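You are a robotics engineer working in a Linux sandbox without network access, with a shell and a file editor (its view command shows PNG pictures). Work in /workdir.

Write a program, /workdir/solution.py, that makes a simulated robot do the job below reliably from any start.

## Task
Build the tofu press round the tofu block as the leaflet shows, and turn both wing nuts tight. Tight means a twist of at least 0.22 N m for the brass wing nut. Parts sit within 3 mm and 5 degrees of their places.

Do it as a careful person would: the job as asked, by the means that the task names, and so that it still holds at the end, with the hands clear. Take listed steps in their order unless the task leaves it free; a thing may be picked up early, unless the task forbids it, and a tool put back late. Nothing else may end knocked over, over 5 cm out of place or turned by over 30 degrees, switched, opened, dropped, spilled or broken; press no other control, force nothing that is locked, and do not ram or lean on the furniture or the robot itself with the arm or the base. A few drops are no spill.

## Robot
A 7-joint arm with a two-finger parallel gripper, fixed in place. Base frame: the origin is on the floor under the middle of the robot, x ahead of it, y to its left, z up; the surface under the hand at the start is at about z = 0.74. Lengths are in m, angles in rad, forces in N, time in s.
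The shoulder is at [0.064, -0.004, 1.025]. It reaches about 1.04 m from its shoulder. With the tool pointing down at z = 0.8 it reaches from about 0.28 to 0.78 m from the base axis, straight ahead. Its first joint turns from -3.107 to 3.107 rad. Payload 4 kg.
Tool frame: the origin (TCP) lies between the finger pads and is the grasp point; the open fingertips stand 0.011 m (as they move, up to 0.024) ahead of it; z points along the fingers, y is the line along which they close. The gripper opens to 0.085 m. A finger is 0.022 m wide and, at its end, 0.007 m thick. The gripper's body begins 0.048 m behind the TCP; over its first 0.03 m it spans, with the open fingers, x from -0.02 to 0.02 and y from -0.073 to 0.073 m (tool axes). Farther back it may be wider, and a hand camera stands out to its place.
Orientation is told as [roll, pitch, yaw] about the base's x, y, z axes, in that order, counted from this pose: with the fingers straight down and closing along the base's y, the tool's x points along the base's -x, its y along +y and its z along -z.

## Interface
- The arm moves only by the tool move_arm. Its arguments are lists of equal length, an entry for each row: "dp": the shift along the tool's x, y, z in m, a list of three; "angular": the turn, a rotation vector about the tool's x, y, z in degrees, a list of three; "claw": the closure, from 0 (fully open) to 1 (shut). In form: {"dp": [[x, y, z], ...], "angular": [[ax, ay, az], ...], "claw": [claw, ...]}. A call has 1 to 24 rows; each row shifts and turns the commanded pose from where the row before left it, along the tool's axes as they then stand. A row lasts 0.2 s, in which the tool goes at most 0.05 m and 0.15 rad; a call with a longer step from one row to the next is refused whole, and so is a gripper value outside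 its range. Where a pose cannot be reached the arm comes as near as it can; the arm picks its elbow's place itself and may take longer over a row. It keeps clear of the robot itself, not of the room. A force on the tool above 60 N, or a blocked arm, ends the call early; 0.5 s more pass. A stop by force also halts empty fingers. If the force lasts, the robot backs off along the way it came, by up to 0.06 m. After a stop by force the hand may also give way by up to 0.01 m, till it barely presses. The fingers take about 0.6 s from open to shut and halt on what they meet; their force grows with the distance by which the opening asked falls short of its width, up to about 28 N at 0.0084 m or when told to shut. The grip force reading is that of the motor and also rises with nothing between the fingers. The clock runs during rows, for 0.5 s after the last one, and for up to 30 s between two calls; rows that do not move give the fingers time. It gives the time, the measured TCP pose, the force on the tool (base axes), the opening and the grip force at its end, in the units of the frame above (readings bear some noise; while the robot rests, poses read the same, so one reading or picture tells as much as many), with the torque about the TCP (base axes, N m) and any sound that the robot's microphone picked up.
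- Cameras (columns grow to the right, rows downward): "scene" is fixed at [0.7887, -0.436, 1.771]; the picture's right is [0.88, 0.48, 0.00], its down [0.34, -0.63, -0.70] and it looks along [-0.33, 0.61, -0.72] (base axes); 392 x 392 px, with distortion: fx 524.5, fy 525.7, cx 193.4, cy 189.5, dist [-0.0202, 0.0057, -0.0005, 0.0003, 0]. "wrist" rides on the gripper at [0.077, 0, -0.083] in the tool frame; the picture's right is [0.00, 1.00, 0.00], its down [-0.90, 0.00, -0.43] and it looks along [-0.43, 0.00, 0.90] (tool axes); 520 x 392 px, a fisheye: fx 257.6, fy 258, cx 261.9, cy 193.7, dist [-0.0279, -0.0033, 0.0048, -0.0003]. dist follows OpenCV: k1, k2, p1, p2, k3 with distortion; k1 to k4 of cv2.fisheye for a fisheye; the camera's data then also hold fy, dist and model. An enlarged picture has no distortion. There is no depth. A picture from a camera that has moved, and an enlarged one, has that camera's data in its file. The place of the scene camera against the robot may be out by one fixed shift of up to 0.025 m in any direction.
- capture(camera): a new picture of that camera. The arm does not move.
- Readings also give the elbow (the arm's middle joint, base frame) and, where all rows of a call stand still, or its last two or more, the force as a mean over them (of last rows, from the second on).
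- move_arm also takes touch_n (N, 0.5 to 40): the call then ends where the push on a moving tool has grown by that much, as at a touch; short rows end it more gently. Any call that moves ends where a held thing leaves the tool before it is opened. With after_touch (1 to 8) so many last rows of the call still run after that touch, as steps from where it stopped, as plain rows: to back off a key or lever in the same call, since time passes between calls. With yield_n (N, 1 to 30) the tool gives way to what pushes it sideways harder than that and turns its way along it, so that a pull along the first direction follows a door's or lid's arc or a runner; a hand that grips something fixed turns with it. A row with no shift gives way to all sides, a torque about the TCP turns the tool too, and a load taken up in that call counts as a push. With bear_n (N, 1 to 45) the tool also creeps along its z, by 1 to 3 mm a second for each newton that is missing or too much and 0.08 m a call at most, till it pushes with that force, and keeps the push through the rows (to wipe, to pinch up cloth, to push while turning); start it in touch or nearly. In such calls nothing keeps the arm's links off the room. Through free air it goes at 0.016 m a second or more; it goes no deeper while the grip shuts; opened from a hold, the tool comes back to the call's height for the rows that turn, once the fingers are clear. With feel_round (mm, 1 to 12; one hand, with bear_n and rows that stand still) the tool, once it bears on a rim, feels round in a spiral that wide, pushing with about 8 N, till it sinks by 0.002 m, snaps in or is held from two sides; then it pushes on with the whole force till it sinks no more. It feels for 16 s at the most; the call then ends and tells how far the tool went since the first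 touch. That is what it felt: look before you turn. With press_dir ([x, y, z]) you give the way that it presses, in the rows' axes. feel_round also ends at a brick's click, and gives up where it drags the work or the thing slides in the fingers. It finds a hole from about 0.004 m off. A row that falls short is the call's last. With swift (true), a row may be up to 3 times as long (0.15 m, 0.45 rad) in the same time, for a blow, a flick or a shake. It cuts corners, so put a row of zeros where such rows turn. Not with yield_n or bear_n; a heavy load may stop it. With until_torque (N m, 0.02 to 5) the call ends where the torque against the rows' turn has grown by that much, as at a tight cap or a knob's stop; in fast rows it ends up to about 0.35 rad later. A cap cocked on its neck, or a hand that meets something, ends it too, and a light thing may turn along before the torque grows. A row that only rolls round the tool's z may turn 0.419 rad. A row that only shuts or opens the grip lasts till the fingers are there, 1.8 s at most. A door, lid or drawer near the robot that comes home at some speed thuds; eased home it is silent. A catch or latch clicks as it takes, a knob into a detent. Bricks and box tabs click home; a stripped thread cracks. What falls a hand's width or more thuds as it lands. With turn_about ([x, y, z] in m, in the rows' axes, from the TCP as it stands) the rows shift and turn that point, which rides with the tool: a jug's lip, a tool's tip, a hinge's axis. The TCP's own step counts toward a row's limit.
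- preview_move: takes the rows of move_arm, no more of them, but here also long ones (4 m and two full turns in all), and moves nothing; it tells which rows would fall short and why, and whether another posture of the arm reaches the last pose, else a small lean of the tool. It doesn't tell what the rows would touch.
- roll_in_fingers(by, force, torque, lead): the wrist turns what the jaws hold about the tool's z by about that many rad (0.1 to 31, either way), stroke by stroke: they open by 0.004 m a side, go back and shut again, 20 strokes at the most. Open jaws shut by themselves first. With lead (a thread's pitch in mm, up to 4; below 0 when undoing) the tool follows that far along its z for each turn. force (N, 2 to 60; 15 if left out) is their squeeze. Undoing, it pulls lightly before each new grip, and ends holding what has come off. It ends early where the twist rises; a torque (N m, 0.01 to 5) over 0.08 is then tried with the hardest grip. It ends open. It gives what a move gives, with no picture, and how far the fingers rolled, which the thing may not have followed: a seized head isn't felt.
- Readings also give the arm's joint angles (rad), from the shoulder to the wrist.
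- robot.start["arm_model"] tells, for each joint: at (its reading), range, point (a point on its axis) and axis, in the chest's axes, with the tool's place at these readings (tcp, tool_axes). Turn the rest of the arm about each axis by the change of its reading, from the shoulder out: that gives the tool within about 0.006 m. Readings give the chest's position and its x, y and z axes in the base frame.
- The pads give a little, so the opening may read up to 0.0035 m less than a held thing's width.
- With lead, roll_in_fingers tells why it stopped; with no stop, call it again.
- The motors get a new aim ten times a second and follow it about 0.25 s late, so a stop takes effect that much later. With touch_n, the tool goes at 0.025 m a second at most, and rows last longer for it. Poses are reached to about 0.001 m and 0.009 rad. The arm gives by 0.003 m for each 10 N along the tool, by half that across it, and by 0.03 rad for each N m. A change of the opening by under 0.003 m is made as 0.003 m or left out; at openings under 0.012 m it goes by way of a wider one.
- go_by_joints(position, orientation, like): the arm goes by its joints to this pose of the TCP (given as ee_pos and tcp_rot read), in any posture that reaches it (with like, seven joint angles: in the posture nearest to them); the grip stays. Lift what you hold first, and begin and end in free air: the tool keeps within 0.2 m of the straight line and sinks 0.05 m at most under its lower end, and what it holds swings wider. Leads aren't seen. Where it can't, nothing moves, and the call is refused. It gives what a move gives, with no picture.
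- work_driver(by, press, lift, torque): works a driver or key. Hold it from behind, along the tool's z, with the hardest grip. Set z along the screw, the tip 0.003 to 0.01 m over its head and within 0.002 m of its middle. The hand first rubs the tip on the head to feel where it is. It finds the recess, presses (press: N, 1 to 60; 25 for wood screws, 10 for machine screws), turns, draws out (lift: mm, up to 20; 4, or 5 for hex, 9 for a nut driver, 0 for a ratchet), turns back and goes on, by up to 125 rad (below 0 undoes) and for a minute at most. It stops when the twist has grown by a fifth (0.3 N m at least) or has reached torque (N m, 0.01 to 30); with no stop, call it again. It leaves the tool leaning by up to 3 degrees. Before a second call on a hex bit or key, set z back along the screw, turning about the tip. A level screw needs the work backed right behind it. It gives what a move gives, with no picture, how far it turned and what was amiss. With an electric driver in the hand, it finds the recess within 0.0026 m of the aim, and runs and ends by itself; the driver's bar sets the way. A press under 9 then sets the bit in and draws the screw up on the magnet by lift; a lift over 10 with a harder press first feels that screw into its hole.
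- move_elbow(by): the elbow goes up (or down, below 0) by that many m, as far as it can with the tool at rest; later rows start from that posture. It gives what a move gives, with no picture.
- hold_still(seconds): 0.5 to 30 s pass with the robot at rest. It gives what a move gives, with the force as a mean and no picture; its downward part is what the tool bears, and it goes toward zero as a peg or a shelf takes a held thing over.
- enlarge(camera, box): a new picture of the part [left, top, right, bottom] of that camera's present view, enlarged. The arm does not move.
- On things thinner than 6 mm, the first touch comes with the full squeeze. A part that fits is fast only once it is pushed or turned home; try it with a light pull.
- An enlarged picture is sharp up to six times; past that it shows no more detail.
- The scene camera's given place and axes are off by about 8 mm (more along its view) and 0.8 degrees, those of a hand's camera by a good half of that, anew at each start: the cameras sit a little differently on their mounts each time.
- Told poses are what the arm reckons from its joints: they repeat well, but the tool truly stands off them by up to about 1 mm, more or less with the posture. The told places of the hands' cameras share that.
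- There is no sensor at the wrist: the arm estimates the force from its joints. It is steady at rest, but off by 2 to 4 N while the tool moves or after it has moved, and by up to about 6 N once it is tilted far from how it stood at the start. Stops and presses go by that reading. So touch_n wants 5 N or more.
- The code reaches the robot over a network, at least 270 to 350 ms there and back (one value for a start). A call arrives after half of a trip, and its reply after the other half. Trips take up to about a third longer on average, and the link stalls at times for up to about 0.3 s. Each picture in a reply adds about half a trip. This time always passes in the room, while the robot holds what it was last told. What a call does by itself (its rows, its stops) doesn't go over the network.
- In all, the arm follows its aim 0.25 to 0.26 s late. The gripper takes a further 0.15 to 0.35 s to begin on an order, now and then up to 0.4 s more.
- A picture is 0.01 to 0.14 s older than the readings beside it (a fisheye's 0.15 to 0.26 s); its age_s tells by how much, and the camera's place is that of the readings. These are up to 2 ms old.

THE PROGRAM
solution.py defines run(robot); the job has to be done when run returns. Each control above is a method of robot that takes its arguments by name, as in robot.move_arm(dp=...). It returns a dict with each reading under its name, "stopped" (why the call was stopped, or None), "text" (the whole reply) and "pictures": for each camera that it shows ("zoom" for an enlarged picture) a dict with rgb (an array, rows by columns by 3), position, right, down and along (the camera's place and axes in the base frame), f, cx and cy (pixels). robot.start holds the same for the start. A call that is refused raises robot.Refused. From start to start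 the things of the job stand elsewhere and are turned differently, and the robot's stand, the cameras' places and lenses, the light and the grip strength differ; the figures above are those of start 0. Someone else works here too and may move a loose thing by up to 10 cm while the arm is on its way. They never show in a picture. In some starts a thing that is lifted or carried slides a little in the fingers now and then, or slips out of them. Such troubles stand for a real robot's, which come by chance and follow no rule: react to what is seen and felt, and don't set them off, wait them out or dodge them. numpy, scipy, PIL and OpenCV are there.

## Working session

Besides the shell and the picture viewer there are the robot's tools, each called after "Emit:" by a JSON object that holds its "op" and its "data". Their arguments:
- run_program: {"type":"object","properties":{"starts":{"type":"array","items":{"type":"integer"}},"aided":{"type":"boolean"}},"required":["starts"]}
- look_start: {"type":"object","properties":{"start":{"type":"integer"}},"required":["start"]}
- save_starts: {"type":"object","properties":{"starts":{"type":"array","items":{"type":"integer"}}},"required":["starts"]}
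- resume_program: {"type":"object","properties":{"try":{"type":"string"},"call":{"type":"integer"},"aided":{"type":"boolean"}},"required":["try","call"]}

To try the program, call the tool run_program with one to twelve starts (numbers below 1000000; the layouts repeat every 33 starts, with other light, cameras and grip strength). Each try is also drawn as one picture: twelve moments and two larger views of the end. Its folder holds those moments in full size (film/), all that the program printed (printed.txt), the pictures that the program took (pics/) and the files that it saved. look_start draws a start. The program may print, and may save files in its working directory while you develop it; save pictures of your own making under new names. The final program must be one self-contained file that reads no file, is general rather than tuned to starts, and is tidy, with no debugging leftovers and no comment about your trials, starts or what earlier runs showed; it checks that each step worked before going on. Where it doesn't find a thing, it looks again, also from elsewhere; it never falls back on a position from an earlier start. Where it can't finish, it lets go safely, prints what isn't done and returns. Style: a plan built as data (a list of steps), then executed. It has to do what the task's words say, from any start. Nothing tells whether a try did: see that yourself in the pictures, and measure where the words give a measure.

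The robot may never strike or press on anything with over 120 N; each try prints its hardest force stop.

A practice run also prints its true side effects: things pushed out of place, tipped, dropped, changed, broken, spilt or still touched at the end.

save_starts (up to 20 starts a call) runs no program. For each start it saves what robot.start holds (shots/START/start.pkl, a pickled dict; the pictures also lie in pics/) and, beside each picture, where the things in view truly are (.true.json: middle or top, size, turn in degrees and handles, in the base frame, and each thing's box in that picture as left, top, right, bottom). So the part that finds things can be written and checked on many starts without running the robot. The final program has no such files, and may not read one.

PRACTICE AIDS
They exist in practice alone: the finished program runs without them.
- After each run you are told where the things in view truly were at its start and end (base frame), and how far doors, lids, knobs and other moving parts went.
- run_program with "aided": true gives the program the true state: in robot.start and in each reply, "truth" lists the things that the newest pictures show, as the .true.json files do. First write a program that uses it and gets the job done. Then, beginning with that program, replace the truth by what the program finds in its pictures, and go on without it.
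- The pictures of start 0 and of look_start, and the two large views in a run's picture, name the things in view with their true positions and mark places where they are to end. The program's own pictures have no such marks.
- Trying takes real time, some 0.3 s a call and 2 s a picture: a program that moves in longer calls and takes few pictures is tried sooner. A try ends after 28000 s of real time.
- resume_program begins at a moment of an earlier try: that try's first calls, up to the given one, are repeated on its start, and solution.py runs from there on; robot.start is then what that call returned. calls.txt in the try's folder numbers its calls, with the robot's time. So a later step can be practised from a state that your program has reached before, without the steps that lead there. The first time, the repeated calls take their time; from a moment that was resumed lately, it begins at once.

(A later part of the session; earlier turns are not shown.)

```bash
cd /workdir && cat src/e_bench.py
```

```text
# ---------------------------------------------------------------- looking and moving among the things

CLEAR_Z = TABLE_Z + 0.155


class Lost(Trouble):
    """A thing is not where it was thought to be."""

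    def __init__(self, thing, how="is not where it was"):
        super().__init__(f"the {thing.name} {how}")
        self.thing = thing


class Bench:
    """The robot at its table, and what it knows of the things there."""

    def __init__(self, robot):
        self.robot, self.arm = robot, Arm(robot)
        self.kin = self.arm.kin
        self.camera = Camera(robot.start["pictures"]["wrist"], self.arm.tool)
        self.things = [Thing(kind) for kind in SCENE for _ in range(kind.count)]
        self.bed, self.load, self.width = self.things[0], None, 0.0

    def where(self, thing):
        return self.arm.tool @ thing.pose if thing.held else thing.pose

    def outline(self, thing):
        return apply(self.where(thing), thing.shape.points)

    def wide_view(self):
        return View(self.robot.capture(camera="wrist")["pictures"]["wrist"], self.camera, self.arm.opening)

    def close_views(self, points, margin=8, most=3):
        """Enlarged pictures that together hold these points."""
        lens = self.camera.lens
        size = np.array(lens["rgb"].shape[1::-1])
        pixels = np.clip(to_pixels(lens, apply(inv(self.camera.at(self.arm.tool)), points)), 0, size)
        low, high = pixels.min(0) - margin, pixels.max(0) + margin
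        count = int(np.clip(np.ceil((high - low).max() / max((high - low).min(), 150) - 0.15), 1, most))
        half = np.clip(max((high - low).min(), (high - low).max() / count) / 2, 44, 130)
        slack = np.maximum((high - low) / 2 - half, 0) * (count > 1)
        views = []
        for t in np.linspace(-1, 1, count):
            middle = np.clip((low + high) / 2 + t * slack, half, size - half)
            reply = self.robot.enlarge(camera="wrist", box=[int(v) for v in np.r_[middle - half, middle + half]])
            views.append(View(reply["pictures"]["zoom"], self.camera, self.arm.opening))
        return views

    def viewpoints(self, spot, distances):
        """Poses from which the camera sees a spot from sides that differ as much as can be."""
        tools = np.array([turn(z=yaw) @ turn(x=aside) @ turn(y=ahead) @ DOWN for yaw, aside, ahead in itertools.product(
            np.arange(12) * 30 * DEG, np.array([0, 18, -18]) * DEG, np.array([14, -4]) * DEG)])
        eyes = tools @ self.camera.mount
        sights = unit(eyes[:, :3, :3] @ [0, -0.1, 1])
        traits, relief, chosen = np.c_[sights, 0.3 * eyes[:, :3, 0]], Relief(self.things, 0.02), {}
        for distance in distances:
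            tools[:, :3, 3] = spot - distance * sights - eyes[:, :3, 3]
            poses = np.array([self.aloft(tool, 0.66) for tool in tools])
            usable = (abs(self.kin.joints(poses)[:, 6]) < 2.7) & relief.clears(spread(poses, hand(WIDEST).corners))
            novelty = cdist(traits, traits[list(chosen)]).min(1) if chosen else -sights[:, 2]
            best = np.argmax(np.where(usable, novelty - 10 * norm((poses - tools)[:, :2, 3]), -np.inf))
            chosen[best] = poses[best]
        return sorted(chosen.values(), key=lambda tool: self.kin.joints(tool)[6])

    def corners(self):
        """The corners of the hand and of its load, in the tool frame."""
        load = [apply(self.load.pose, self.load.shape.corners)] if self.load else []
        return np.vstack([hand(self.arm.opening).corners] + load)

    def lowest(self, tool):
        return apply(tool, self.corners())[:, 2].min()

    def aloft(self, tool, radius=np.inf, height=CLEAR_Z):
        return self.kin.within_reach(lifted(tool, max(0, height - self.lowest(tool))), radius)

    def fingers_empty(self):
        return self.arm.dropped or self.arm.opening < self.width - 8 * MM

    def check_load(self):
        if self.load and self.fingers_empty():
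            raise Trouble(f"the {self.load.name} slipped out of the fingers")

    def move(self, *poses, **options):
        finished = self.arm.follow(poses, **options)
        self.check_load()
        if not finished:
            raise Trouble("the arm was stopped: " + self.arm.stopped)

    def lower(self, *poses, push=9):
        """Goes gently through the poses; tells how far above the last something stopped the hand."""
        finished = self.arm.follow(poses, step=4 * MM, touch_n=push)
        self.check_load()
        if not finished: note("  lower stopped", self.arm.stopped, self.arm.force, tw(inv(poses[-1]) @ self.arm.tool))
        return 0.0 if finished else self.arm.tool[2, 3] - poses[-1][2, 3]

    def rise(self, height, way=UP):
        first = shift(*way * min(height, 0.03)) @ self.arm.aim
        self.move(self.kin.within_reach(first), self.kin.within_reach(lifted(first, max(height - 0.03, 0))), step=0.012)

    def route(self, goal, height):
        """Poses at a height that turn as the joints would, while the TCP goes on an arc round the shoulder."""
        start, end = (self.aloft(tool, height=height) for tool in (self.arm.tool, goal))
        if not self.kin.reaches(end):
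            raise Trouble("a pose is out of reach")
        if not self.kin.reaches(start):
            return [start]
        first, last = self.kin.joints(start), self.kin.joints(end)
        (x, y, z), way = (np.array([start, end])[:, :3, 3] - self.kin.shoulder).T, []
        count = int(np.ceil(max(abs(last - first).max() / 0.12, norm(end[:3, 3] - start[:3, 3]) / 0.03)))
        for t in np.arange(1, count) / count:
            radius, swing, rise = np.array([np.hypot(x, y), np.unwrap(np.arctan2(y, x)), z]) @ [1 - t, t]
            limit = 0.58 + 0.2 * abs(2 * t - 1) ** 3
            place = self.kin.shoulder + apply(turn(z=swing), [min(radius, limit), 0, rise])
            way.append(self.aloft(self.kin.tool_at(first + (last - first) * t, place), limit, height))
        return [start] + way + [end]

    def carrying_height(self, goal):
        """The least height at which a load passes over all that stands, or may be put, near its way."""
        solid = np.vstack([self.corners(), hand(self.width).points[::12], apply(self.load.pose, self.load.shape.points[::4])])
        points = spread(np.array(self.route(goal, TABLE_Z + 0.03)), solid)
        rise, height = (points[..., 2] - points[..., 2].min(1, keepdims=True)).ravel(), TABLE_Z
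        for thing in self.things:
            if thing.pose is None:
                return CLEAR_Z
            if thing is not self.load:
                outline = self.outline(thing)[::4]
                berth = 0.11 if thing.kind.grips and not thing.seat else 0.04
                near = cdist(points[..., :2].reshape(-1, 2), outline[:, :2]).min(1) < berth
                height = max(height, outline[:, 2].max() - rise[near].min(initial=np.inf))
        return min(height + 0.03, CLEAR_Z)

    def travel(self, goal):
        """Rises above the things, swings round and comes down to the goal."""
        way = self.route(goal, self.carrying_height(goal) if self.load else CLEAR_Z)
        self.move(*way, step=0.04)
        if len(way) == 1 or abs(self.arm.angles - self.kin.joints(way[-1])).max() > 0.3:
            self.move(self.aloft(self.arm.aim))
            if not self.arm.take_posture(self.aloft(goal)):
                self.move(self.aloft(goal))
            self.check_load()
        self.move(self.kin.within_reach(goal))


SURE, ABSENT = 1.2, 0.45


class Lookout(Bench):
    """Finds the things, and finds them again when they have moved."""

    def __init__(self, robot):
        super().__init__(robot)
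        scene = robot.start["pictures"]["scene"]
        eye, along = np.array(scene["position"]), np.array(scene["along"])
        x, y = (eye + along * (TABLE_Z - eye[2]) / along[2] - self.kin.shoulder)[:2]
        self.ahead = shift(*self.kin.shoulder[:2]) @ turn(z=np.arctan2(y, x))
        self.random, self.surveys = np.random.default_rng(0), 0
        self.tint = self.spots = self.rim = None

    def missing(self):
        return [t for t in self.things if t.pose is None]

    def views_round(self, spot, distances, radius):
        """Wide views and close views of a spot, from several sides."""
        wide, close = [], []
        self.arm.grip(WIDEST)
        for tool in self.viewpoints(spot, distances):
            self.travel(tool)
            wide.append(self.wide_view())
            close += self.close_views(spot + np.c_[circle(0, 0, radius, 8), np.zeros(8)], 0, 1)
        return wide, close

    def views_of_table(self):
        """Wide views from an arc over the table; every other time the camera faces the other way."""
        side, views = (-1) ** self.surveys, []
        self.surveys += 1
        self.arm.grip(WIDEST)
        tools = [self.ahead @ turn(z=swing) @ shift(0.47, 0, TABLE_Z + 0.42) @ turn(z=side * np.pi / 2)
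                 @ turn(y=20 * DEG) @ DOWN for swing in np.linspace(-60, 60, 6) * DEG]
        for tool in min(tools, tools[::-1], key=lambda way: norm((way[0] - self.arm.tool)[:3, 3])):
            self.travel(tool)
            views.append(self.wide_view())
        return views

    def find(self, things, views, spots, tumbled=False, hints=()):
        if not things:
            return
        overheads = [Overhead(view, self.tint) for view in views]
        for thing in things:
            near = spots[norm(spots[:, :2]) < (1.1 if thing.kind is LEAFLET_STAND else 0.9)]
            merit = locate(thing, overheads, self.things, near, self.random, tumbled,
                           [hints[thing]] if thing in hints else [])
            note("  found", thing.name, merit, tw(thing.pose))
            if merit < SURE:
                thing.pose = None

    def survey(self):
        """Makes out the table, measures the camera's error on the bed, and finds all things."""
        views = self.views_of_table()
        view, middle = views[len(views) // 2], square(apply(self.ahead, [0.48, 0, 0]), 0.2, 40).reshape(-1, 3)
        samples = tints(view.sample(view.rgb, view.pixels(middle[view.sees(middle)])))
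        self.tint = table_tint(samples, np.median(samples, axis=0))
        spots = square((0, 0), 1.1, 551).reshape(-1, 3)
        self.spots = spots[inside(table_rim([Overhead(view, self.tint) for view in views]), spots) > 0]
        for thing in self.things:
            thing.pose = None
        locate(self.bed, [Overhead(view, self.tint) for view in views], self.things, self.spots, self.random)
        self.find([t for t in self.things if t.kind is LEAFLET_STAND], views, self.spots)
        wide, close = self.views_round(self.bed.pose[:3, 3] + 0.03 * UP, (0.27, 0.42, 0.3, 0.34, 0.3), 0.125)
        calibrate(close + views, self.bed, [self.bed])
        self.find(self.missing(), views + wide, self.spots)
        parts = [t for t in self.things if t.pose is not None and (t.kind.grips or t is self.bed)]
        fit(close + views + wide, {t: in_plane(t.pose[2, :3], 3, 0.2, 3, 0.1) for t in parts}, self.things, CAMERA_PLAY)
        self.rim = ConvexHull(np.vstack([apply(t.pose, t.shape.corners)[:, :2] for t in parts])).equations
        note("  survey", snap(views, self.things, self.things), tw(self.camera.error))

    def carry_along(self, before):
        """Moves what is built on the bed by as much as the bed's pose has changed."""
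        if abs(wrap(heading(self.bed.pose) - heading(before))) > np.pi / 2:
            self.bed.pose = self.bed.pose @ HALF_TURN
        for thing in self.things:
            if thing.seat:
                thing.pose = self.bed.pose @ inv(before) @ thing.pose

    def sits_in(self, part, seat):
        """Whether a part is in a seat, as nearly as the job needs."""
        return any((abs(misfit(part.shape, self.where(part), self.bed.pose @ place)) < seat.slack).all()
                   for place in seat.places)

    def exposure(self, thing, views):
        """How much of a thing's outline the views show."""
        shown, whole = (sum(e.lengths[e.outline].sum() for e in visible_edges(views, thing, things, MM))
                        for things in (self.things, [thing]))
        return shown / max(whole, len(views) * norm(thing.shape.size))

    def confirm(self, thing, views):
        """Whether a loose thing still is about where it was."""
        before = thing.pose
        share = fit(views, {thing: in_plane(before[2, :3], 2, 0.3, 2, 0.1)}, self.things, reaches=WIDE_REACH)[thing][0]
        note("  confirm", thing.name, share, tw(inv(before) @ thing.pose))
        if thing is self.bed:
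            self.carry_along(before)
        return share > (FOUND if thing.kind.grips else 0.4)

    def check_seat(self, part, views, spots):
        """Takes a fitted part for loose again if it is missing from its seat, or clearly better seen out of it."""
        x, y, z, roll, pitch, yaw = np.diag(sigmas(6, 6, 7, 8, 5, 20 if part.kind is WING_NUT else 6))
        before, margin, results = part.pose, 0.06 / self.exposure(part, views), []

        def weigh(play):
            share = fit(views, {part: play}, self.things)[part][0]
            results.append((share - margin * (not self.sits_in(part, part.seat)), part.pose))

        weigh(sigmas(0.5, 0.5, 0.2, 0.15, 0.15, 0.3))
        for directions in ([z, pitch], [z, roll, y], [x, y, yaw]):
            part.pose = before
            sweep(views, part, self.things, directions)
            weigh(sigmas(1.5, 1.5, 1.5, 2, 2, 2))
        if max(share for share, _ in results) < FOUND:
            self.find([part], views, spots, True)
            if part.pose is not None:
                weigh(sigmas(1.5, 1.5, 1.5, 2, 2, 2))
        share, part.pose = max(results, key=lambda result: result[0])
        note("  seated", part.name, margin, np.array([r[0] for r in results]), tw(inv(self.bed.pose) @ part.pose))
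        if share < ABSENT:
            part.pose = part.seat = None
        elif not self.sits_in(part, part.seat):
            part.seat = None
        elif part.kind is not WING_NUT:
            part.pose = before

    def review(self, spot, distances=(0.33, 0.3, 0.33, 0.3), suspect=None):
        """Looks at a place from several sides and brings the poses of the things there up to date."""
        wide, close = self.views_round(np.r_[spot[:2], TABLE_Z + 0.04], distances, 0.1)
        views, near = wide + close, self.spots[norm(self.spots[:, :2] - spot[:2]) < 0.26]
        self.find(self.missing(), views, near, True)
        doubted = {}
        for thing in self.things:
            if thing.pose is None or norm(thing.middle[:2] - spot[:2]) > 0.22 or self.exposure(thing, views) < 0.3:
                continue
            before = thing.pose
            if thing.seat:
                self.check_seat(thing, views, near)
            elif thing is self.bed and not self.confirm(thing, views):
                self.find([thing], views, near, hints={thing: before})
                thing.pose = before if thing.pose is None else thing.pose
                self.carry_along(before)
            elif thing is not self.bed and (thing is suspect or not self.confirm(thing, views)):
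                doubted[thing] = before
        for thing in doubted:
            thing.pose = None
        if doubted:
            self.find(self.missing(), views, near, True, doubted)
        for thing, before in doubted.items():
            if thing.pose is None and not thing.kind.grips:
                thing.pose = before
        note("  review", snap(wide[:1] + close, self.things, self.things))

    def find_missing(self):
        """Looks over the whole table for what is missing, and then closely at whatever seems to be it."""
        missing = self.missing()
        if missing:
            views = self.views_of_table()
            overheads = [Overhead(view, self.tint) for view in views]
            for thing in missing:
                if thing.pose is None:
                    locate(thing, overheads, self.things, self.spots[norm(self.spots[:, :2]) < 0.9], self.random, True)
                    spot, thing.pose = thing.middle, None
                    self.review(spot)
```

```bash
cd /workdir && cat src/f_plan.py
```

```text
# ---------------------------------------------------------------- choosing grips

ROOM, LITTLE_ROOM = 9 * MM, 4 * MM
HOVER = 0.06
MOST_TIP = 3 * DEG
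SKEWS = (5, -5, 10, -10, 16, -16)


def gap(opening, tool, things):
    """The least distance between the hand and the things, which are given as (shape, pose)."""
    body, least = hand(opening), np.inf
    for shape, T in things:
        least = min(least, shape.distance(apply(inv(T) @ tool, body.points)).min(),
                    body.distance(apply(inv(tool) @ T, shape.points)).min())
    return least


@dataclass
class Move:
    """How to take a part (a grip, the tool's pose on it, the fingers' room), and where to: a target or a rest."""
    part: Thing
    grip: Grip
    approach: np.ndarray
    room: float
    to: np.ndarray
    final: bool
    cost: float


def way_out(tool):
    """The direction nearest to straight up in which the fingers slide along what they hold."""
    return unit(UP - tool[2, 1] * tool[:3, 1])


class Planner:
    """Finds grips that take a part to its place, by way of the table where no single grip does."""

    def __init__(self, bench, part):
        self.kin, self.rim, self.barred, self.width = bench.kin, bench.rim, bench.barred, bench.width
        self.part, self.kind = part, part.kind
        others = [t for t in bench.things if t is not part]
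        self.relief, self.bare_relief = Relief(others), Relief(others, 1.5 * MM)
        self.spots = list(self.relief.free_spots(self.kin.shoulder[:2], bench.rim, bench.where(part)[:3, 3]))

    def effort(self, tools):
        """How awkward poses are for the arm; infinite where they, or the way up, are out of reach."""
        q = self.kin.joints(tools)
        effort = (q[..., 6] / 2.6) ** 4 + (q[..., 4] / 1.5) ** 2 + (q[..., 5] / 1.9) ** 6 + (0.3 / q[..., 3]) ** 2
        above = lifted(tools, HOVER + 0.02)
        swerve = norm((self.kin.within_reach(above) - above)[..., :2, 3])
        free = np.isfinite(effort) & (swerve < 0.025) & self.kin.reaches(self.kin.within_reach(lifted(tools, 0.16)))
        return np.where(free, effort + swerve / 0.02, np.inf)

    def efforts(self, T, tools, corners):
        """The effort of each of the tool's poses on the part at T, if it keeps the hand over the table."""
        up = T[2] @ tools
        possible = (up[:, 2] < -np.cos(62 * DEG)) & (abs(up[:, 1]) < np.sin(42 * DEG))
        lowest = np.einsum("nij,nj->ni", corners[possible], up[possible, :3]).min(1, initial=0.1)
        possible[possible] = lowest + up[possible, 3] > TABLE_Z + 1.2 * MM
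        efforts = np.full(len(tools), np.inf)
        efforts[possible] = self.effort(T @ tools[possible]) + (4 * up[:, 1] ** 2 + 8 * (1 + up[:, 2]) ** 3)[possible]
        return efforts

    def room(self, tool, width):
        """How far the fingers can stand off a thing of that width on each side; zero if they do not fit."""
        for room, relief in ((ROOM, self.relief), (LITTLE_ROOM, self.bare_relief)):
            points = apply(tool, hand(width + 2 * room).points)
            if (relief.clears(points) and relief.clears(points + 0.03 * way_out(tool))
                    and self.bare_relief.clears(apply(tool, hand(width).points))):
                return room
        return 0.0

    def placements(self):
        rests = [*self.kind.rests] + [rest @ HALF_TURN for rest in self.kind.rests if abs(rest[2, 2]) < 0.5]
        for spot, toll in self.spots:
            for rest, yaw in itertools.product(rests, np.arange(12) * 30 * DEG):
                T = self.kind.resting(rest, *spot, yaw)
                points = apply(T, self.kind.shape.points[::3])
                if all(self.relief.clears(points + [*side, 0]) for side in circle(0, 0, 0.012, 4)):
                    yield T, toll + 3

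    def parking(self, tool):
        """A pose of the tool, turned about the upright, that sets the held part down in a free place."""
        options = []
        for (spot, toll), yaw in itertools.product(self.spots, np.arange(12) * 30 * DEG):
            turned = turn(z=yaw) @ tool
            points = apply(turned @ self.part.pose, self.part.shape.points)
            lowest = min(points[:, 2].min(), apply(turned, hand(self.width).corners)[:, 2].min())
            offset = np.r_[spot - points[:, :2].mean(0), TABLE_Z + MM - lowest]
            if self.relief.clears(points + offset) and self.room(shift(*offset) @ turned, self.width) == ROOM:
                options.append((self.effort(shift(*offset) @ turned) + toll, shift(*offset) @ turned))
        effort, best = min(options, key=lambda option: option[0], default=(np.inf, None))
        if effort == np.inf:
            raise Trouble(f"there is no room to put the {self.part.name} down")
        return best

    def stroke(self, random):
        """Start and end of a level stroke of the shut fingertips that pushes or draws the part into the open."""
        part, options = self.part, []
        points, top = apply(part.pose, part.shape.points), Relief([part], 0)
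        for angle in np.arange(16) * np.pi / 8:
            way = np.array([np.cos(angle), np.sin(angle), 0])
            ahead = points + np.array([0.01, 0.025, 0.045])[:, None, None] * way
            blocked = np.clip(self.bare_relief.under(ahead) - ahead[..., 2], 0, 0.02).mean() / (0.5 * MM)
            blocked += 2 * (inside(self.rim, part.middle + 0.04 * way) < min(0, inside(self.rim, part.middle)))
            line = part.middle - np.arange(0, 0.12, MM)[:, None] * way
            edge = line[max(np.flatnonzero(top.under(line) > TABLE_Z), default=0)]
            heights = np.arange(points[:, 2].min() + 3 * MM, top.under(edge + 2 * MM * way) - 3 * MM, 4 * MM)
            starts = [(np.r_[(edge - 0.016 * way)[:2], z], 0.05, 30 * (z - heights[0])) for z in heights]
            starts.append((np.r_[part.middle[:2], top.under(part.middle) - 3 * MM], 0.035, 1.5))
            for (tips, length, cost), roll in itertools.product(starts, np.arange(4) * np.pi / 2):
                start = shift(*tips) @ turn(z=angle + roll) @ DOWN @ shift(z=-fingertip(0))
                tools = np.array([shift(*way * length * t) @ start for t in np.linspace(0, 1, 5)])
                if tips[2] > TABLE_Z + 2 * MM and self.bare_relief.clears(spread(tools, hand(0).points)).all():
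                    options.append((blocked + cost + self.effort(tools).max() / 3 + random.random(), start, tools[-1]))
        cost, *stroke = min(options, key=lambda option: option[0], default=(np.inf,))
        if cost == np.inf:
            raise Lost(part, "can be neither gripped nor pushed")
        return stroke

    def first_move(self, targets, entry, direct=True):
        """The move that the part needs next; unless `direct`, it goes to the table first."""
        return (direct and self.search(targets, entry, [], self.kind.fitting, True, ())
                or self.search(targets, entry, list(self.placements()), self.kind.handling, direct, SKEWS))

    def squared(self):
        """The pose that a wing nut would have if it had not rolled or tipped, with its wing tips where they are."""
        T = self.part.pose
        up = max(np.vstack([np.eye(3)[1:], -np.eye(3)[1:]]) @ T[:3, :3].T, key=lambda axis: axis[2])
        tips = apply(T, WING_TIPS)
        square = shift(*tips) @ turn(*unit(np.cross(up, UP)) * np.arccos(min(up[2], 1))) @ shift(*-tips) @ T
        floor = apply(T, NUT.points)[:, 2].min()
        return lifted(square, (floor if floor > TABLE_Z + 2 * MM else TABLE_Z) - apply(square, NUT.points)[:, 2].min())

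    def approaches(self, grips, skews):
        """For each grip the effort, the tool's pose on the part and the fingers' room; askew if need be."""
        tries = [(0, grips.tools)] + [(abs(skew), np.array([g.askew(skew * DEG) for g in grips.all])) for skew in skews]
        if self.kind is WING_NUT:
            tries[1:1] = [(1 + mm, inv(self.part.pose) @ lifted(self.squared(), mm * MM) @ grips.tools) for mm in (0, 1.5)]
        best, tools, rooms = np.full(len(grips.all), np.inf), grips.tools.copy(), np.zeros(len(grips.all))
        for toll, tried in tries:
            efforts = self.efforts(self.part.pose, tried, grips.corners) + toll
            for n in np.flatnonzero(efforts < best):
                room = self.room(self.part.pose @ tried[n], grips.all[n].width)
                if room and efforts[n] + 4 * (room < ROOM) < best[n] and (self.part, grips.all[n]) not in self.barred:
                    best[n], tools[n], rooms[n] = efforts[n] + 4 * (room < ROOM), tried[n], room
        return best, tools, rooms

    def search(self, targets, entry, placements, grips, direct, skews):
        """The first move of the cheapest chain of moves; room for the hand at a placement is checked as needed."""
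        openings, approaches, rooms = self.approaches(grips, skews)
        if openings.min() == np.inf:
            return None
        tolls = np.array([toll for _, toll in placements])
        efforts = np.array([self.efforts(T, grips.tools, grips.corners) for T, _ in placements])
        endings = np.full((len(targets), len(grips.all)), np.inf)
        for ending, target in zip(endings, targets):
            T, tools = lifted(target, entry), self.kind.fitting.tools
            ending[:len(tools)] = np.minimum(self.effort(T @ tools),
                                             self.effort(self.kin.tipped(T, T[:3, 3], MOST_TIP) @ tools) + 12)
        checked = set()
        while True:
            values, stops = [grips.costs + endings.min(0)], []
            for _ in range(5 if placements else 0):
                onward = efforts + (tolls + (efforts + values[-1]).min(1))[:, None]
                stops.append(onward.argmin(0))
                values.append(grips.costs + onward.min(0))
            totals = np.array(values) + openings
            if not direct:
                totals[0] = np.inf
            if totals.min() == np.inf:
                return None
            depth, first = np.unravel_index(totals.argmin(), totals.shape)
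            chain, n = [], first
            for level in reversed(range(depth)):
                chain.append(stops[level][n])
                n = np.argmin(efforts[chain[-1]] + values[level])
            if checked.issuperset(chain):
                goal = placements[chain[0]][0] if depth else targets[endings[:, first].argmin()]
                return Move(self.part, grips.all[first], approaches[first], rooms[first], goal, not depth, totals.min())
            for k in set(chain) - checked:
                checked.add(k)
                for n in np.flatnonzero(np.isfinite(efforts[k])):
                    if self.room(placements[k][0] @ grips.tools[n], grips.all[n].width) < ROOM:
                        efforts[k, n] = np.inf
```

```bash
cd /workdir && cat src/g_hands.py
```

```text
# ---------------------------------------------------------------- taking, putting down and fitting

END_DIP, END_PLAY = 3.2 * MM, 2.5 * MM


class Handler(Lookout):
    """Takes parts and sets them down, looking before and after."""

    def __init__(self, robot):
        super().__init__(robot)
        self.barred = set()

    def measure(self, thing, otherwise=None):
        """Looks closely at a thing on the table or in the hand; tells how far it had moved."""
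        before = thing.pose
        views = self.close_views(self.outline(thing), 14)
        share = track(views, thing, self.things, otherwise)
        moved = norm(apply(thing.pose, thing.shape.corners) - apply(before, thing.shape.corners)).max()
        note("  measure", snap(views, self.things, [thing]), thing.name, share, tw(inv(before) @ thing.pose))
        if share < FOUND:
            thing.pose = before
            raise Lost(thing)
        return moved

    def take(self, move):
        """Picks a part up; False if it was found so far from its place that the grip must be chosen anew."""
        part, grip, arm = move.part, move.grip, self.arm
        way = way_out(part.pose @ move.approach)
        arm.grip(grip.width + 2 * move.room)
        self.travel(shift(*way * HOVER) @ part.pose @ move.approach)
        if self.measure(part) > 5 * MM:
            return False
        tool, part.seat = part.pose @ move.approach, None
        self.move(self.kin.within_reach(shift(*way * 0.04) @ tool))
        if self.lower(tool) > 2 * MM:
            self.barred.add((part, grip))
            raise Lost(part, "cannot be reached that way")
        arm.grip(grip.width - part.kind.squeeze)
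        note("  grip", part.name, arm.opening * 1000, arm.stopped, arm.force)
        if abs(arm.opening - grip.width + min(part.kind.squeeze - MM, 0)) > 6 * MM:
            arm.grip(grip.width + 2 * move.room)
            self.barred.add((part, grip))
            raise Lost(part, "is not between the fingers")
        slid = twist(inv(arm.tool) @ tool) * [1, 0, 1, 0, 1, 0]
        part.pose, unmoved = (pose(slid[:3], slid[3:]) @ inv(T) for T in (grip.tool, move.approach))
        part.held, self.load, self.width, self.barred = True, part, grip.width, set()
        if part.kind is TOFU_BLOCK and grip.width > 45 * MM:
            part.shape = tofu_block(arm.opening / MM)
        self.rise(np.clip(np.ptp(self.outline(part)[:, 2]) + 0.015, 0.035, 0.08), way)
        self.measure(part, None if np.allclose(part.pose, unmoved) else unmoved)
        return True

    def let_go(self, room=ROOM):
        part = self.load
        part.pose, part.shape, part.held, self.load = self.where(part), part.kind.shape, False, None
        self.arm.grip(max(self.width, self.arm.opening) + 2 * room)

    def put_down(self, move):
        """Sets the load on the table: square if the hand has room for that, else as it is, to right itself."""
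        part, planner = self.load, Planner(self, self.load)
        tool = move.to @ inv(part.pose)
        if planner.efforts(shift(z=MM), tool[None], hand(self.width).corners[None])[0] == np.inf:
            tool = move.to @ move.grip.tool
        self.travel(lifted(tool, 0.03))
        for height in (0.008, 0.3 * MM):
            self.measure(part)
            lowest = min(apply(tool @ part.pose, part.shape.points)[:, 2].min(),
                         apply(tool, hand(self.width).corners)[:, 2].min() - MM)
            if self.lower(self.kin.within_reach(lifted(tool, TABLE_Z + height - lowest))) > 5 * MM:
                raise Trouble(f"there is no room to put the {part.name} down")
        self.let_go()
        part.pose = shift(*(part.middle - apply(move.to, part.shape.middle))[:2]) @ move.to
        self.rise(HOVER)
        self.measure(part)

    def feel_round(self):
        """Bears lightly on the load and feels round for the place where it sinks in."""
        p0 = self.arm.tool
        self.arm.send([Arm.STILL] * 2, bear_n=6, feel_round=4, press_dir=(-self.arm.tool[2, :3]).tolist())
        self.arm.aim = self.arm.tool
        note("  feel", (self.arm.tool - p0)[:3, 3] * 1000, self.arm.force, self.robot.log[-1][2]["text"][-300:])
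        self.check_load()

    def shove(self, part):
        """Moves a part that cannot be gripped a little way with the fingertips."""
        start, end = Planner(self, part).stroke(self.random)
        note(" shove", part.name, tw(part.pose), tw(start), tw(end))
        self.arm.grip(0)
        self.travel(lifted(start, HOVER))
        if self.measure(part) < 5 * MM:
            self.move(lifted(start, 0.03))
            short = self.lower(start, push=6)
            self.arm.follow([lifted(end, max(short - MM, 0))], step=4 * MM, touch_n=12)
            part.seat, self.barred = None, set()
            raise Lost(part, "had to be pushed free")

    def free_hand(self):
        """Sets down whatever may still be held; tells where the part has to be looked for."""
        part = self.load
        if not self.fingers_empty():
            self.rise(HOVER)
            tool = Planner(self, part).parking(self.arm.tool)
            self.travel(lifted(tool, 0.04))
            self.lower(tool, push=6)
        self.let_go()
        spot, part.pose = part.middle, None
        return spot

    def recover(self, trouble):
        """Frees the hand, backs off and looks anew where things may have changed."""
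        lost = trouble.thing if isinstance(trouble, Lost) else None
        spots = [lost.middle if lost and lost.pose is not None and not lost.held else self.arm.tool[:3, 3]]
        if self.load:
            spots.insert(0, self.free_hand())
        if self.lowest(self.arm.tool) < CLEAR_Z:
            self.rise(HOVER)
        if self.rim is not None:
            self.review(spots[0], suspect=lost)
            if norm(spots[-1][:2] - spots[0][:2]) > 0.1:
                self.review(spots[-1])
            self.find_missing()


class Builder(Handler):
    """Fits parts into the seats on the bed."""

    def __init__(self, robot, seats):
        super().__init__(robot)
        self.seats, self.order, self.inspected = seats, [seat.kind for seat in seats], False

    def occupant(self, seat):
        return next((t for t in self.things if t.seat is seat), None)

    def loose(self, kind):
        """The parts of a kind that are not fitted; one that lies on the bed or has tumbled comes alone."""
        parts = [t for t in self.things if t.kind is kind and t.pose is not None and not t.seat]
        tumbled = [t for t in parts if t.pose[2, :3] @ kind.rests[0][2, :3] < 0.9 and t.kind is not WING_NUT]
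        return [t for t in parts if self.on_bed(t)] or tumbled or parts

    def on_bed(self, part):
        points = apply(inv(self.bed.pose) @ part.pose, part.shape.points)
        return (abs(points[:, :2]) < BED.high[:2] - 5 * MM).all(1).any()

    def advance(self, parts, seat, direct=True):
        """Makes the next move of one of the parts; tells its place on the bed if it is now held ready for that."""
        targets = [self.bed.pose @ place for place in seat.places]
        moves = [Planner(self, part).first_move(targets, seat.entry + 5 * MM, direct) for part in parts]
        if not any(moves):
            return self.shove(self.random.choice(parts))
        move = min(filter(None, moves), key=lambda move: move.cost)
        note(" move", move.part.name, move.final, move.cost, move.room * 1000, tw(move.part.pose), tw(move.to), tw(move.grip.tool))
        if self.take(move):
            return inv(self.bed.pose) @ move.to if move.final else self.put_down(move)

    def fetch(self, seat):
        """Clears the way to a seat and gets a part into the hand for it; tells which way round it goes in."""
        for _ in range(20):
            stage, parts = self.order.index(seat.kind), self.loose(seat.kind)
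            on_top = [t for t in self.things if t.kind.grips and t.pose is not None and self.on_bed(t)
                      and (not t.seat or self.order.index(t.kind) > stage)]
            if not parts or any(t.tight for t in on_top):
                raise Trouble(f"there is no {seat.kind.name} to be had")
            if on_top and on_top != parts[:1]:
                part = max(on_top, key=lambda t: self.outline(t)[:, 2].max() + (not t.seat and t not in parts))
                self.advance([part], self.seats[self.order.index(part.kind)], direct=False)
            elif (place := self.advance(parts, seat)) is not None:
                return place
        raise Trouble(f"the {seat.kind.name} could not be got into a fitting grip")

    def look_at_bed(self):
        """Measures the bed with what is built on it, and the part in the hand."""
        bed, before = self.bed, self.bed.pose
        bed.pose = on_table(*before[:2, 3], heading(before))
        views = self.close_views(np.vstack([self.outline(t) for t in (bed, self.load)]), 0)
        free = {bed: sigmas(2, 2, 0.4, 0.03, 0.03, 1), self.load: in_plane(self.load.pose[1, :3], 3, 0.3, 5, 0.3)}
        p0 = self.load.pose
        found = fit(views, free, self.things, reaches=WIDE_REACH)
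        note("  bed", snap(views, self.things, free), tw(inv(before) @ bed.pose), np.array(found[bed]), tw(inv(p0) @ self.load.pose), np.array(found[self.load]))
        if found[bed][0] < 0.4:
            bed.pose = before
            raise Lost(bed)
        self.carry_along(before)
        if found[self.load][0] < 0.8:
            self.measure(self.load)

    def tool_for(self, place, height):
        """The tool's pose with the load over a place on the bed, tipped a little if the arm needs that."""
        over = self.bed.pose @ lifted(place, height)
        tools = [self.kin.tipped(over @ inv(self.load.pose), over[:3, 3], angle)
                 for angle in np.linspace(0, 1.3 * MOST_TIP, 20)]
        return tools[np.argmax(self.kin.reaches(np.array(tools)))]

    def line_up(self, place, height):
        """Holds the load that high over its place, looking and correcting till it is true."""
        for _ in range(4):
            aimed = self.tool_for(place, height)
            self.move(self.kin.within_reach(aimed), step=0.01)
            expected = aimed @ self.load.pose, self.bed.pose
            self.look_at_bed()
            off = misfit(self.load.shape, inv(self.bed.pose) @ aimed @ self.load.pose, inv(expected[1]) @ expected[0])
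            if norm(off[:3]) + norm(off[3:]) * norm(self.load.shape.size) / 2 < 1.6 * MM:
                break
        self.move(self.tool_for(place, height), step=0.003)

    def release_height(self, seat, place):
        """How far over its place the load must be let go for the fingers to keep off what is built."""
        built = [(t.shape, t.pose) for t in self.things if t.seat or t is self.bed]
        least = seat.entry - 0.5 * MM if seat.snug else 0.7 * MM
        for height in np.arange(least, np.clip(seat.entry / 3, least + 2.5 * MM, 0.02), 0.5 * MM):
            if gap(self.width + 6 * MM, self.tool_for(place, height), built) > 1.2 * MM:
                return height
        raise Trouble(f"the {self.load.name} sits badly in the fingers")

    def insert(self, seat, place):
        """Lowers the load into its place; where it catches, lifts it, looks and tries again.

        In a snug seat the front end dips in short of the recess's end, and then slides up to that.
        """
        part, top = self.load, seat.entry + 5 * MM + END_DIP * seat.snug
        front = np.sign(part.pose[0, 0]) * seat.snug
        dipped = place @ shift(-front * END_PLAY) @ turn(y=front * END_DIP / part.shape.high[0])
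        self.travel(self.tool_for(dipped, seat.entry + 0.04))
        self.measure(part)
        self.look_at_bed()
        for aside in np.array([(0, 0), (0, 0), (0, 1), (0, -1), (1, 0), (-1, 0)]) * MM:
            aim = dipped @ shift(*aside)
            self.line_up(aim, top)
            height = self.release_height(seat, aim)
            note("  at entry", misfit(part.shape, self.where(part), self.bed.pose @ aim) * [1e3, 1e3, 1e3, 57.3, 57.3, 57.3], height * 1000)
            heights = np.linspace(top, height, int((top - height) / (3.9 * MM)) + 2)[1:]
            short = self.lower(*[self.tool_for(aim, h) for h in heights])
            if short > 2 * MM and part.kind is WING_NUT:
                self.feel_round()
            self.look_at_bed()
            off = misfit(part.shape, self.where(part), self.bed.pose @ aim)
            note("  down", short * 1000, off * [1e3, 1e3, 1e3, 57.3, 57.3, 57.3], self.arm.force)
            if (off[2] - front * off[4] * part.shape.high[0] < height + np.clip(seat.entry / 3, 2.2 * MM, 4 * MM)
                    and norm(off[3:]) < 4 * DEG):
                if seat.snug:
                    slide = (self.bed.pose @ place)[:3, 0] * front * (END_PLAY + 1.5 * MM)
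                    self.arm.follow([shift(*slide) @ self.arm.aim], step=MM, touch_n=7)
                return
            self.rise(top - off[2])
        raise Trouble(f"the {part.name} does not go into its place")

    def install(self, seat):
        """Brings a part into the seat, unless one has fallen into it, and checks that it sits there."""
        part = next((t for t in self.loose(seat.kind) if self.sits_in(t, seat)), None)
        if not part:
            place, part = self.fetch(seat), self.load
            self.insert(seat, place)
            self.let_go(3 * MM)
            part.pose = self.bed.pose @ place
            self.rise(0.05)
        part.seat, part.tight, self.inspected = seat, False, False
        self.review(self.bed.middle, (0.27, 0.27, 0.27))
        if not part.seat:
            print(f"The {part.name} does not sit right yet.")
```

```bash
cd /workdir && cat src/h_nuts.py src/i_job.py; cat dev/harness.py dev/snap.py dev/state.py dev/t26.py dev/replay.py dev/data.py; ls runs | tail -40
```

```text
# ---------------------------------------------------------------- turning the wing nuts

PITCH = 1.25 * MM
BAR_TOP = (SHOULDER + 14) * MM
ROUND_HUB, ROUND_WINGS = 21 * MM, 60 * MM
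WING_LAG = 30 * DEG
TWIST_FELT, TWIST_WANTED = 0.4, 0.55


class NutTurner:
    """Turns a wing nut by half turns. The fingers lie loosely round its hub and push its wings."""

    def __init__(self, bench, nut):
        self.bench, self.arm, self.nut = bench, bench.arm, nut
        planner = Planner(bench, nut)
        out = nut.pose[:2, 3] - bench.kin.shoulder[:2]
        sweep = np.array([turn(z=a) for a in np.arange(0, 181, 15) * DEG])
        options = []
        for lean, start in itertools.product(np.array([0, 6, 10, 14, 18]) * DEG, np.arange(24) * 15 * DEG):
            self.stance = (turn(z=np.arctan2(out[1], out[0])) @ turn(y=-lean) @ DOWN @ turn(z=start)
                           @ shift(z=5 * MM - fingertip(ROUND_HUB)))
            tools = self.tool() @ sweep
            effort = planner.effort(tools).max() + lean / (10 * DEG)
            if effort < np.inf and all(planner.relief.clears(apply(T, hand(ROUND_WINGS).points)) for T in tools):
                options.append((effort, self.stance))
        if not options:
            raise Trouble("there is no room to turn the wing nut")
        self.stance = min(options, key=lambda option: option[0])[1]

    def tool(self, roll=0.0):
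        return shift(*self.nut.pose[:3, 3] + [0, 0, 13 * MM]) @ self.stance @ turn(z=roll)

    def roll(self, angle, step, **options):
        count = max(1, round(abs(angle) / step))
        return self.arm.send([np.r_[np.zeros(5), angle / count]] * count, **options)

    def height(self):
        """Looks at the nut; tells how far it is above the bar."""
        nut, things = self.nut, self.bench.things
        views = self.bench.close_views(self.bench.outline(nut), 20, 1)
        before = nut.pose
        sweep(views, nut, things, [sigmas(0, 0, 4, 0, 0, 0), sigmas(0, 0, 0, 0, 0, 20)])
        share = fit(views, {nut: sigmas(0.7, 0.7, 2, 0.1, 0.1, 10)}, things, reaches=WIDE_REACH)[nut][0]
        note("  nut", snap(views, things, [nut]), share, tw(inv(before) @ nut.pose), (inv(self.bench.bed.pose) @ nut.pose)[2, 3] * 1000)
        height = (inv(self.bench.bed.pose) @ nut.pose)[2, 3] - BAR_TOP
        if share < ABSENT:
            nut.pose = before
            raise Lost(nut)
        nut.pose = shift(*before[:2, 3], nut.pose[2, 3]) @ turn(z=heading(nut.pose))
        return height

    def press_on(self, idle):
        """Turns on in small steps while a twist is there but not yet as wanted; tells the twist reached."""
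        felt = []
        for _ in range(16):
            self.roll(3 * DEG, 3 * DEG)
            felt.append(self.arm.torque[2] - idle)
            if felt[-1] > TWIST_WANTED or len(felt) > 5 and max(felt) < TWIST_FELT / 2:
                break
        self.arm.rest()
        note("  felt", idle, np.array(felt), self.arm.torque[2])
        return self.arm.torque[2]

    def stroke(self, start):
        """One stroke from that roll of the hand to the end of its half turn; tells the twist that stopped it."""
        self.bench.move(self.tool(start), angle=20 * DEG)
        self.arm.grip(ROUND_HUB)
        before, idle = heading(self.arm.tool), self.arm.torque[2]
        borne = None if self.roll(np.pi - start, 8 * DEG, until_torque=TWIST_FELT) else self.press_on(idle)
        turned = (before - heading(self.arm.tool) + 0.5) % (2 * np.pi) - 0.5
        self.arm.grip(ROUND_WINGS)
        drop = min(PITCH * turned / (2 * np.pi), self.nut.pose[2, 3] - self.bench.bed.pose[2, 3] - BAR_TOP)
        self.nut.pose = shift(*self.nut.pose[:3, 3] - [0, 0, drop]) @ turn(z=heading(self.arm.tool) + WING_LAG)
        note("   idle", idle, self.arm.torque[2], self.robot_elbow())
        return 0.0 if borne is None else borne - self.arm.torque[2]

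    def robot_elbow(self):
        return np.array(self.bench.robot.log[-1][2]["elbow"])

    def alignment(self):
        """The roll in the hand's half turn at which the fingers can shut on either side of the wings."""
        return (heading(self.tool()) - heading(self.nut.pose) + WING_LAG / 2 + WING_LAG) % np.pi - WING_LAG

    def tighten(self):
        self.arm.grip(ROUND_WINGS)
        self.bench.travel(lifted(self.tool(self.alignment()), 0.03))
        self.height()
        if self.bench.lower(self.tool(self.alignment())) > 2 * MM:
            raise Trouble("the hand met something at the wing nut")
        for _ in range(20):
            start = self.alignment()
            self.roll(start - twist(inv(self.tool()) @ self.arm.aim @ turn(z=-np.pi / 2))[5] - np.pi / 2, 22 * DEG)
            reached = self.stroke(start)
            note("  stroke", start / DEG, reached, self.arm.angles[[2, 6]])
            if reached > TWIST_FELT:
                break
        height = self.height()
        self.bench.rise(0.04)
        if reached < TWIST_FELT or height > 2.5 * MM:
            raise Trouble("the wing nut does not go down tight on the bar")
        print(f"A wing nut is down on the bar with a twist of {reached:.2f} N m.")
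        self.nut.tight = True


# ---------------------------------------------------------------- the plan

class Survey:
    title = "finding all parts"

    def done(self, builder):
        return builder.rim is not None and not any(t.kind.grips for t in builder.missing())

    def do(self, builder):
        if builder.rim is None:
            builder.survey()
        builder.find_missing()
        for thing in builder.missing():
            if thing.kind.grips:
                raise Trouble(f"the {thing.name} cannot be found")


@dataclass(frozen=True)
class Fit:
    seat: Seat

    @property
    def title(self):
        return f"fitting the {self.seat.name}"

    def done(self, builder):
        return builder.occupant(self.seat) is not None

    def do(self, builder):
        builder.install(self.seat)


@dataclass(frozen=True)
class Tighten:
    seat: Seat

    @property
    def title(self):
        return f"tightening the {self.seat.name}"

    def done(self, builder):
        return getattr(builder.occupant(self.seat), "tight", False)

    def do(self, builder):
        NutTurner(builder, builder.occupant(self.seat)).tighten()


class Inspect:
    title = "checking the finished press"

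    def done(self, builder):
        return builder.inspected

    def do(self, builder):
        builder.review(builder.bed.middle)
        builder.inspected = True


def seat(name, kind, x, y, z, entry, turned=SAME, snug=False):
    return Seat(name, kind, shift(x * MM, y * MM, z * MM) @ turned, entry * MM, snug)


FIRST_NUT = seat("first wing nut", WING_NUT, STUD_X, 0, 123.5, 7)
SECOND_NUT = seat("second wing nut", WING_NUT, -STUD_X, 0, 123.5, 7)
PLAN = [
    Survey(),
    Fit(seat("drain board", DRAIN_BOARD, 0, 0, RECESS_FLOOR, 4, snug=True)),
    Fit(seat("tofu", TOFU_BLOCK, 0, 0, 32, 3)),
    Fit(seat("first long board", LONG_BOARD, 0, 36, GROOVE_FLOOR, 8, snug=True)),
    Fit(seat("second long board", LONG_BOARD, 0, -36, GROOVE_FLOOR, 8, snug=True)),
    Fit(seat("first short board", SHORT_BOARD, 54, 0, BED_TOP, 61, QUARTER_TURN)),
    Fit(seat("second short board", SHORT_BOARD, -54, 0, BED_TOP, 61, QUARTER_TURN)),
    Fit(seat("lid", PRESS_LID, 0, 0, 73, 9)),
    Fit(seat("cross bar", CROSS_BAR, 0, 0, SHOULDER, 27)),
    Fit(FIRST_NUT),
    Tighten(FIRST_NUT),
    Fit(SECOND_NUT),
    Tighten(SECOND_NUT),
    Inspect(),
]
ATTEMPTS = 16


def execute(plan, builder):
    """Does the first step that is not done, again and again, recovering from troubles on the way."""
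    attempts, trouble = collections.Counter(), None
    while pending := [step for step in plan if not step.done(builder)]:
        attempts[pending[0]] += 1
        if attempts[pending[0]] > ATTEMPTS:
            return
        try:
            if trouble:
                builder.recover(trouble)
                trouble = None
            else:
                note("STEP", pending[0].title, len(builder.robot.log))
                pending[0].do(builder)
        except (Trouble, builder.robot.Refused) as error:
            note("TROUBLE", str(error), len(builder.robot.log))
            print(f"While {pending[0].title}: {error}.")
            trouble = error


def withdraw(builder):
    """Leaves the hand empty and clear of everything."""
    for _ in range(3):
        try:
            if builder.load:
                builder.free_hand()
            builder.move(builder.aloft(lifted(builder.arm.tool, 0.05)), step=0.015)
            return
        except (Trouble, builder.robot.Refused) as error:
            print(f"While withdrawing: {error}.")


def run(robot):
    builder = Builder(robot, [step.seat for step in PLAN if isinstance(step, Fit)])
    try:
        execute(PLAN, builder)
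    finally:
        withdraw(builder)
    undone = [step.title for step in PLAN if not step.done(builder)]
    print("Not done: " + "; ".join(undone) + "." if undone else "The press is built and both wing nuts are tight.")

import pickle as _pk, time as _time, traceback as _tb
_run=run
def _clean(r):
    return {k:v for k,v in r.items() if k!='truth'}
class _Spy:
    def __init__(s,r): s._r=r; s.start=_clean(r.start); s.Refused=r.Refused; s.log=[('start',{},r.start)]; s.truth=r.start.get('truth')
    def __getattr__(s,n):
        f=getattr(s._r,n)
        def g(**k):
            try: r=f(**k)
            except s.Refused as e: s.log.append((n,k,str(e))); note('REFUSED',n,str(e)[:200]); raise
            s.log.append((n,k,r))
            if r.get('truth'): s.truth=r['truth']
            return _clean(r)
        return g
_F=open('note.txt','w')
def note(*a):
    print(*[np.round(x,2).tolist() if isinstance(x,(np.ndarray,float,np.floating)) else x for x in a],file=_F,flush=True)
def tw(T): return twist(T)*[1e3,1e3,1e3,1/DEG,1/DEG,1/DEG]
def run(robot):
    spy=_Spy(robot)
    try: globals().get('main',_run)(spy)
    except Exception: note(_tb.format_exc()); print(_tb.format_exc()[-600:])
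    finally: _pk.dump(spy.log,open('log.pkl','wb'))

import os as _os
_os.makedirs('ov',exist_ok=True); _N=[0]
def overlay(view,things,show,k=1.5):
    im=cv2.resize(view.lens['rgb'][:,:,::-1],None,fx=k,fy=k,interpolation=cv2.INTER_CUBIC)
    for t in show:
        if t.pose is None: continue
        e=Edges(view,t,things,0.001)
        if not e.count: continue
        miss,c=e.peaks(0.0006); noise=np.hypot(0.3,0.12e-3*e.scale)
        for p,m,cc,n,o in zip(e.at,miss,c,noise,e.outline):
            q=(p+0.5)*k-0.5
            cv2.circle(im,(int(q[0]*16),int(q[1]*16)),20 if o else 12,(0,255,0) if cc>2 and abs(m)<3*n else (0,0,255),-1,cv2.LINE_AA,4)
    return im
def snap(views,things,show):
    _N[0]+=1
    for i,v in enumerate(views): cv2.imwrite(f'ov/{_N[0]:03d}_{i}.jpg',overlay(v,things,show))
    return '#%d'%_N[0]

_B=[]; _init=Builder.__init__
def _binit(s,*a): _init(s,*a); _B.append(s)
Builder.__init__=_binit
_note=note
def dump_state(b,n):
    _os.makedirs('st',exist_ok=True)
    __import__("pickle").dump(dict(things=[(t.pose,t.seat and t.seat.name,t.tight) for t in b.things],error=b.camera.error,rim=b.rim,tint=b.tint,spots=b.spots.astype('f4'),claw=b.arm.claw,start=b._start if hasattr(b,'_start') else b.robot.start),open(f'st/{n}.pkl','wb'))
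def note(*a):
    _note(*a)
    if a[0]=='STEP' and _B and _B[-1].rim is not None and not _B[-1].load: dump_state(_B[-1],a[2]-1+globals().get('CALL',0))
def restore(robot,path):
    st=_pk.load(open(path,'rb')); now=robot.start; robot.start=st['start']
    b=Builder(robot,[step.seat for step in PLAN if isinstance(step,Fit)]); b._start=robot.start; robot.start=now
    b.camera.error,b.rim,b.tint,b.spots,b.arm.claw,b.surveys=st['error'],st['rim'],st['tint'],st['spots'].astype(float),st['claw'],1
    for t,(T,s,tight) in zip(b.things,st['things']): t.pose,t.seat,t.tight=T,next((x for x in b.seats if x.name==s),None),tight
    b.arm.rest(); b.arm.aim=b.arm.tool
    return b
import sys; sys.path.insert(0,'/workdir/dev')
from t25 import *
import glob
sts=sorted(glob.glob('/workdir/runs/034_start6/st/*.pkl'),key=lambda f:int(f.split('/')[-1][:-4])); print(sts)
b=bench(sts[-1]); log=pickle.load(open('/workdir/runs/034_start6/log.pkl','rb'))
print('survey error',tw(b.camera.error))
V=[];op=.085
for i,(n,k,r) in enumerate(log):
    if isinstance(r,str): continue
    op=r.get('opening',op); p=r.get('pictures') or {}
    if i>300 and op>.08 and n in('enlarge','capture'): V.append(View(p.get('zoom') or p['wrist'],b.camera,op))
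print(len(V))
e0=b.camera.error; P=[t.pose for t in b.things]
for name,free in (('bed',{b.bed:sigmas(2,2,.1,.03,.03,1)}),('bed z free',{b.bed:sigmas(2,2,2,.03,.03,1)}),
   ('all',{t:(sigmas(2,2,.1,.03,.03,1) if t is b.bed else sigmas(1,1,.1,.05,.05,2 if t.kind is not WING_NUT else 10)) for t in b.things if t.seat or t is b.bed})):
    b.camera.error=e0
    for t,T in zip(b.things,P): t.pose=T
    for t in b.things:
        if t.kind is WING_NUT: t.pose=b.bed.pose@shift(np.sign((inv(b.bed.pose)@t.pose)[0,3])*.088,0,.118)@turn(z=heading(inv(b.bed.pose)@t.pose))
    for _ in range(3): f=fit(V,free,b.things,CAMERA_PLAY,(2,1.2,.8,.6,.5))
    print(name,tw(b.camera.error),tw(b.bed.pose),{t.name:round(v[0],2) for t,v in f.items()})
    if name=='all': print([(t.name,tw(inv(b.bed.pose)@t.pose)) for t in free])
"""usage: replay.py runfolder : runs solution.py on the logged replies, in /tmp/rp"""
import sys,pickle,os,types,shutil
run=os.path.abspath(sys.argv[1]); log=pickle.load(open(run+'/log.pkl','rb'))
shutil.rmtree('/tmp/rp',ignore_errors=True); os.makedirs('/tmp/rp'); os.chdir('/tmp/rp')
class End(BaseException): pass
class R:
    class Refused(Exception): pass
    start=log[0][2]; i=0
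    def __getattr__(s,n):
        def g(**k):
            R.i+=1
            if R.i>=len(log): raise End('log over')
            if log[R.i][0]!=n: raise End(f'call {R.i}: {n} but log has {log[R.i][0]}')
            if isinstance(log[R.i][2],str): raise R.Refused(log[R.i][2])
            return log[R.i][2]
        return g
m=types.ModuleType('sol'); sys.modules['sol']=m
exec(compile(open('/workdir/solution.py').read(),'/workdir/solution.py','exec'),m.__dict__)
m._pk=types.SimpleNamespace(dump=lambda *a:None,load=pickle.load)
try: m.run(R())
except End as e: print('END',e)
import sys,pickle,glob,json,numpy as np,cv2,types,os
def loadall():
    m=types.ModuleType('sol'); sys.modules['sol']=m
    src=''.join(open(f).read() for f in sorted(glob.glob('/workdir/src/*.py')))
    open('/tmp/sol_src.py','w').write(src)
    m.note=lambda *a:None; m.snap=lambda *a:''
    exec(compile(src,'/tmp/sol_src.py','exec'),m.__dict__)
    m.tw=lambda T: m.twist(T)*[1e3,1e3,1e3,57.3,57.3,57.3]
    return m
S=loadall(); globals().update({k:v for k,v in S.__dict__.items() if not k.startswith('__')})
np.set_printoptions(precision=2,suppress=True,linewidth=200)
from dbg import sheet
def tool_of(r): return pose(r["ee_pos"], Rotation.from_euler("xyz", r["tcp_rot"]).as_rotvec()) @ DOWN
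_K={'steel press bed':PRESS_BED,'slatted drain board':DRAIN_BOARD,'firm tofu block':TOFU_BLOCK,'long side board':LONG_BOARD,'short end board':SHORT_BOARD,'press lid':PRESS_LID,'dark cross bar':CROSS_BAR,'brass wing nut':WING_NUT,'board rack':BOARD_RACK,'blue tofu dish':TOFU_DISH,'leaflet':LEAFLET_STAND}
def truths(ts):
    out=[]
    for t in ts:
        if t['name'] in _K:
            k=_K[t['name']]; sh=k.shape; R=turn(z=t['yaw']*DEG)@turn(x=t.get('tilt',0)*DEG)
            T=shift(*t['centre'])@R@shift(*-sh.middle)
            if sh is not NUT: T[2,3]=t['foot_top_z'][0]
            if not any(o.kind is k and norm(o.pose[:3,3]-T[:3,3])<.01 for o in out): out.append(Thing(k,T))
    return out
def dataset(run):
    log=pickle.load(open(run+'/log.pkl','rb')); st=log[0][2]
    cam=Camera(st['pictures']['wrist'],tool_of(st)); wide=[];zoom=[];ts=[];op=st['opening']
    for n,k,r in log:
        if isinstance(r,str): continue
        op=r.get('opening',op); ts+=r.get('truth') or []
        p=r.get('pictures') or {}
        if n in('start','capture') and 'wrist' in p: wide.append(View(p['wrist'],cam,op))
        if 'zoom' in p: zoom.append(View(p['zoom'],cam,op))
    return cam,wide,zoom,truths(ts)
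def shot(s):
    st=pickle.load(open(f'/workdir/shots/{s}/start.pkl','rb')); cam=Camera(st['pictures']['wrist'],tool_of(st)); ts=[]
    for f in glob.glob(f'/workdir/shots/{s}/pics/*.true.json'):
        d=json.load(open(f)); ts+=d['things'] if isinstance(d,dict) else d
    return cam,View(st['pictures']['wrist'],cam,st['opening']),truths(ts)
def draw(view,things,k=1.5,col=(0,255,0),im=None):
    if im is None: im=cv2.resize(view.lens['rgb'][:,:,::-1],None,fx=k,fy=k,interpolation=cv2.INTER_CUBIC)
    for t in things:
        e=Edges(view,t,[t],0.001)
        if not e.count: continue
        for p in e.at:
            q=(p+0.5)*k-0.5; cv2.circle(im,(int(q[0]*16),int(q[1]*16)),9,col,-1,cv2.LINE_AA,4)
    return im
004_start2
005_start2
006_start2
007_start7
008_start7
009_start2
009_start3
009_start4
009_start6
009_start7
010_start17
010_start2
011_start2
012_start2
013_start2
014_start2
015_start2
016_start2
017_start2
018_start2
019_start2
020_start2
021_start2
022_start2
023_start2
024_start2
025_start0
025_start21
026_start0
027_start0
028_start38
028_start44
028_start45
028_start49
029_start35
030_start3
031_start4
032_start6
033_start6
034_start6
```

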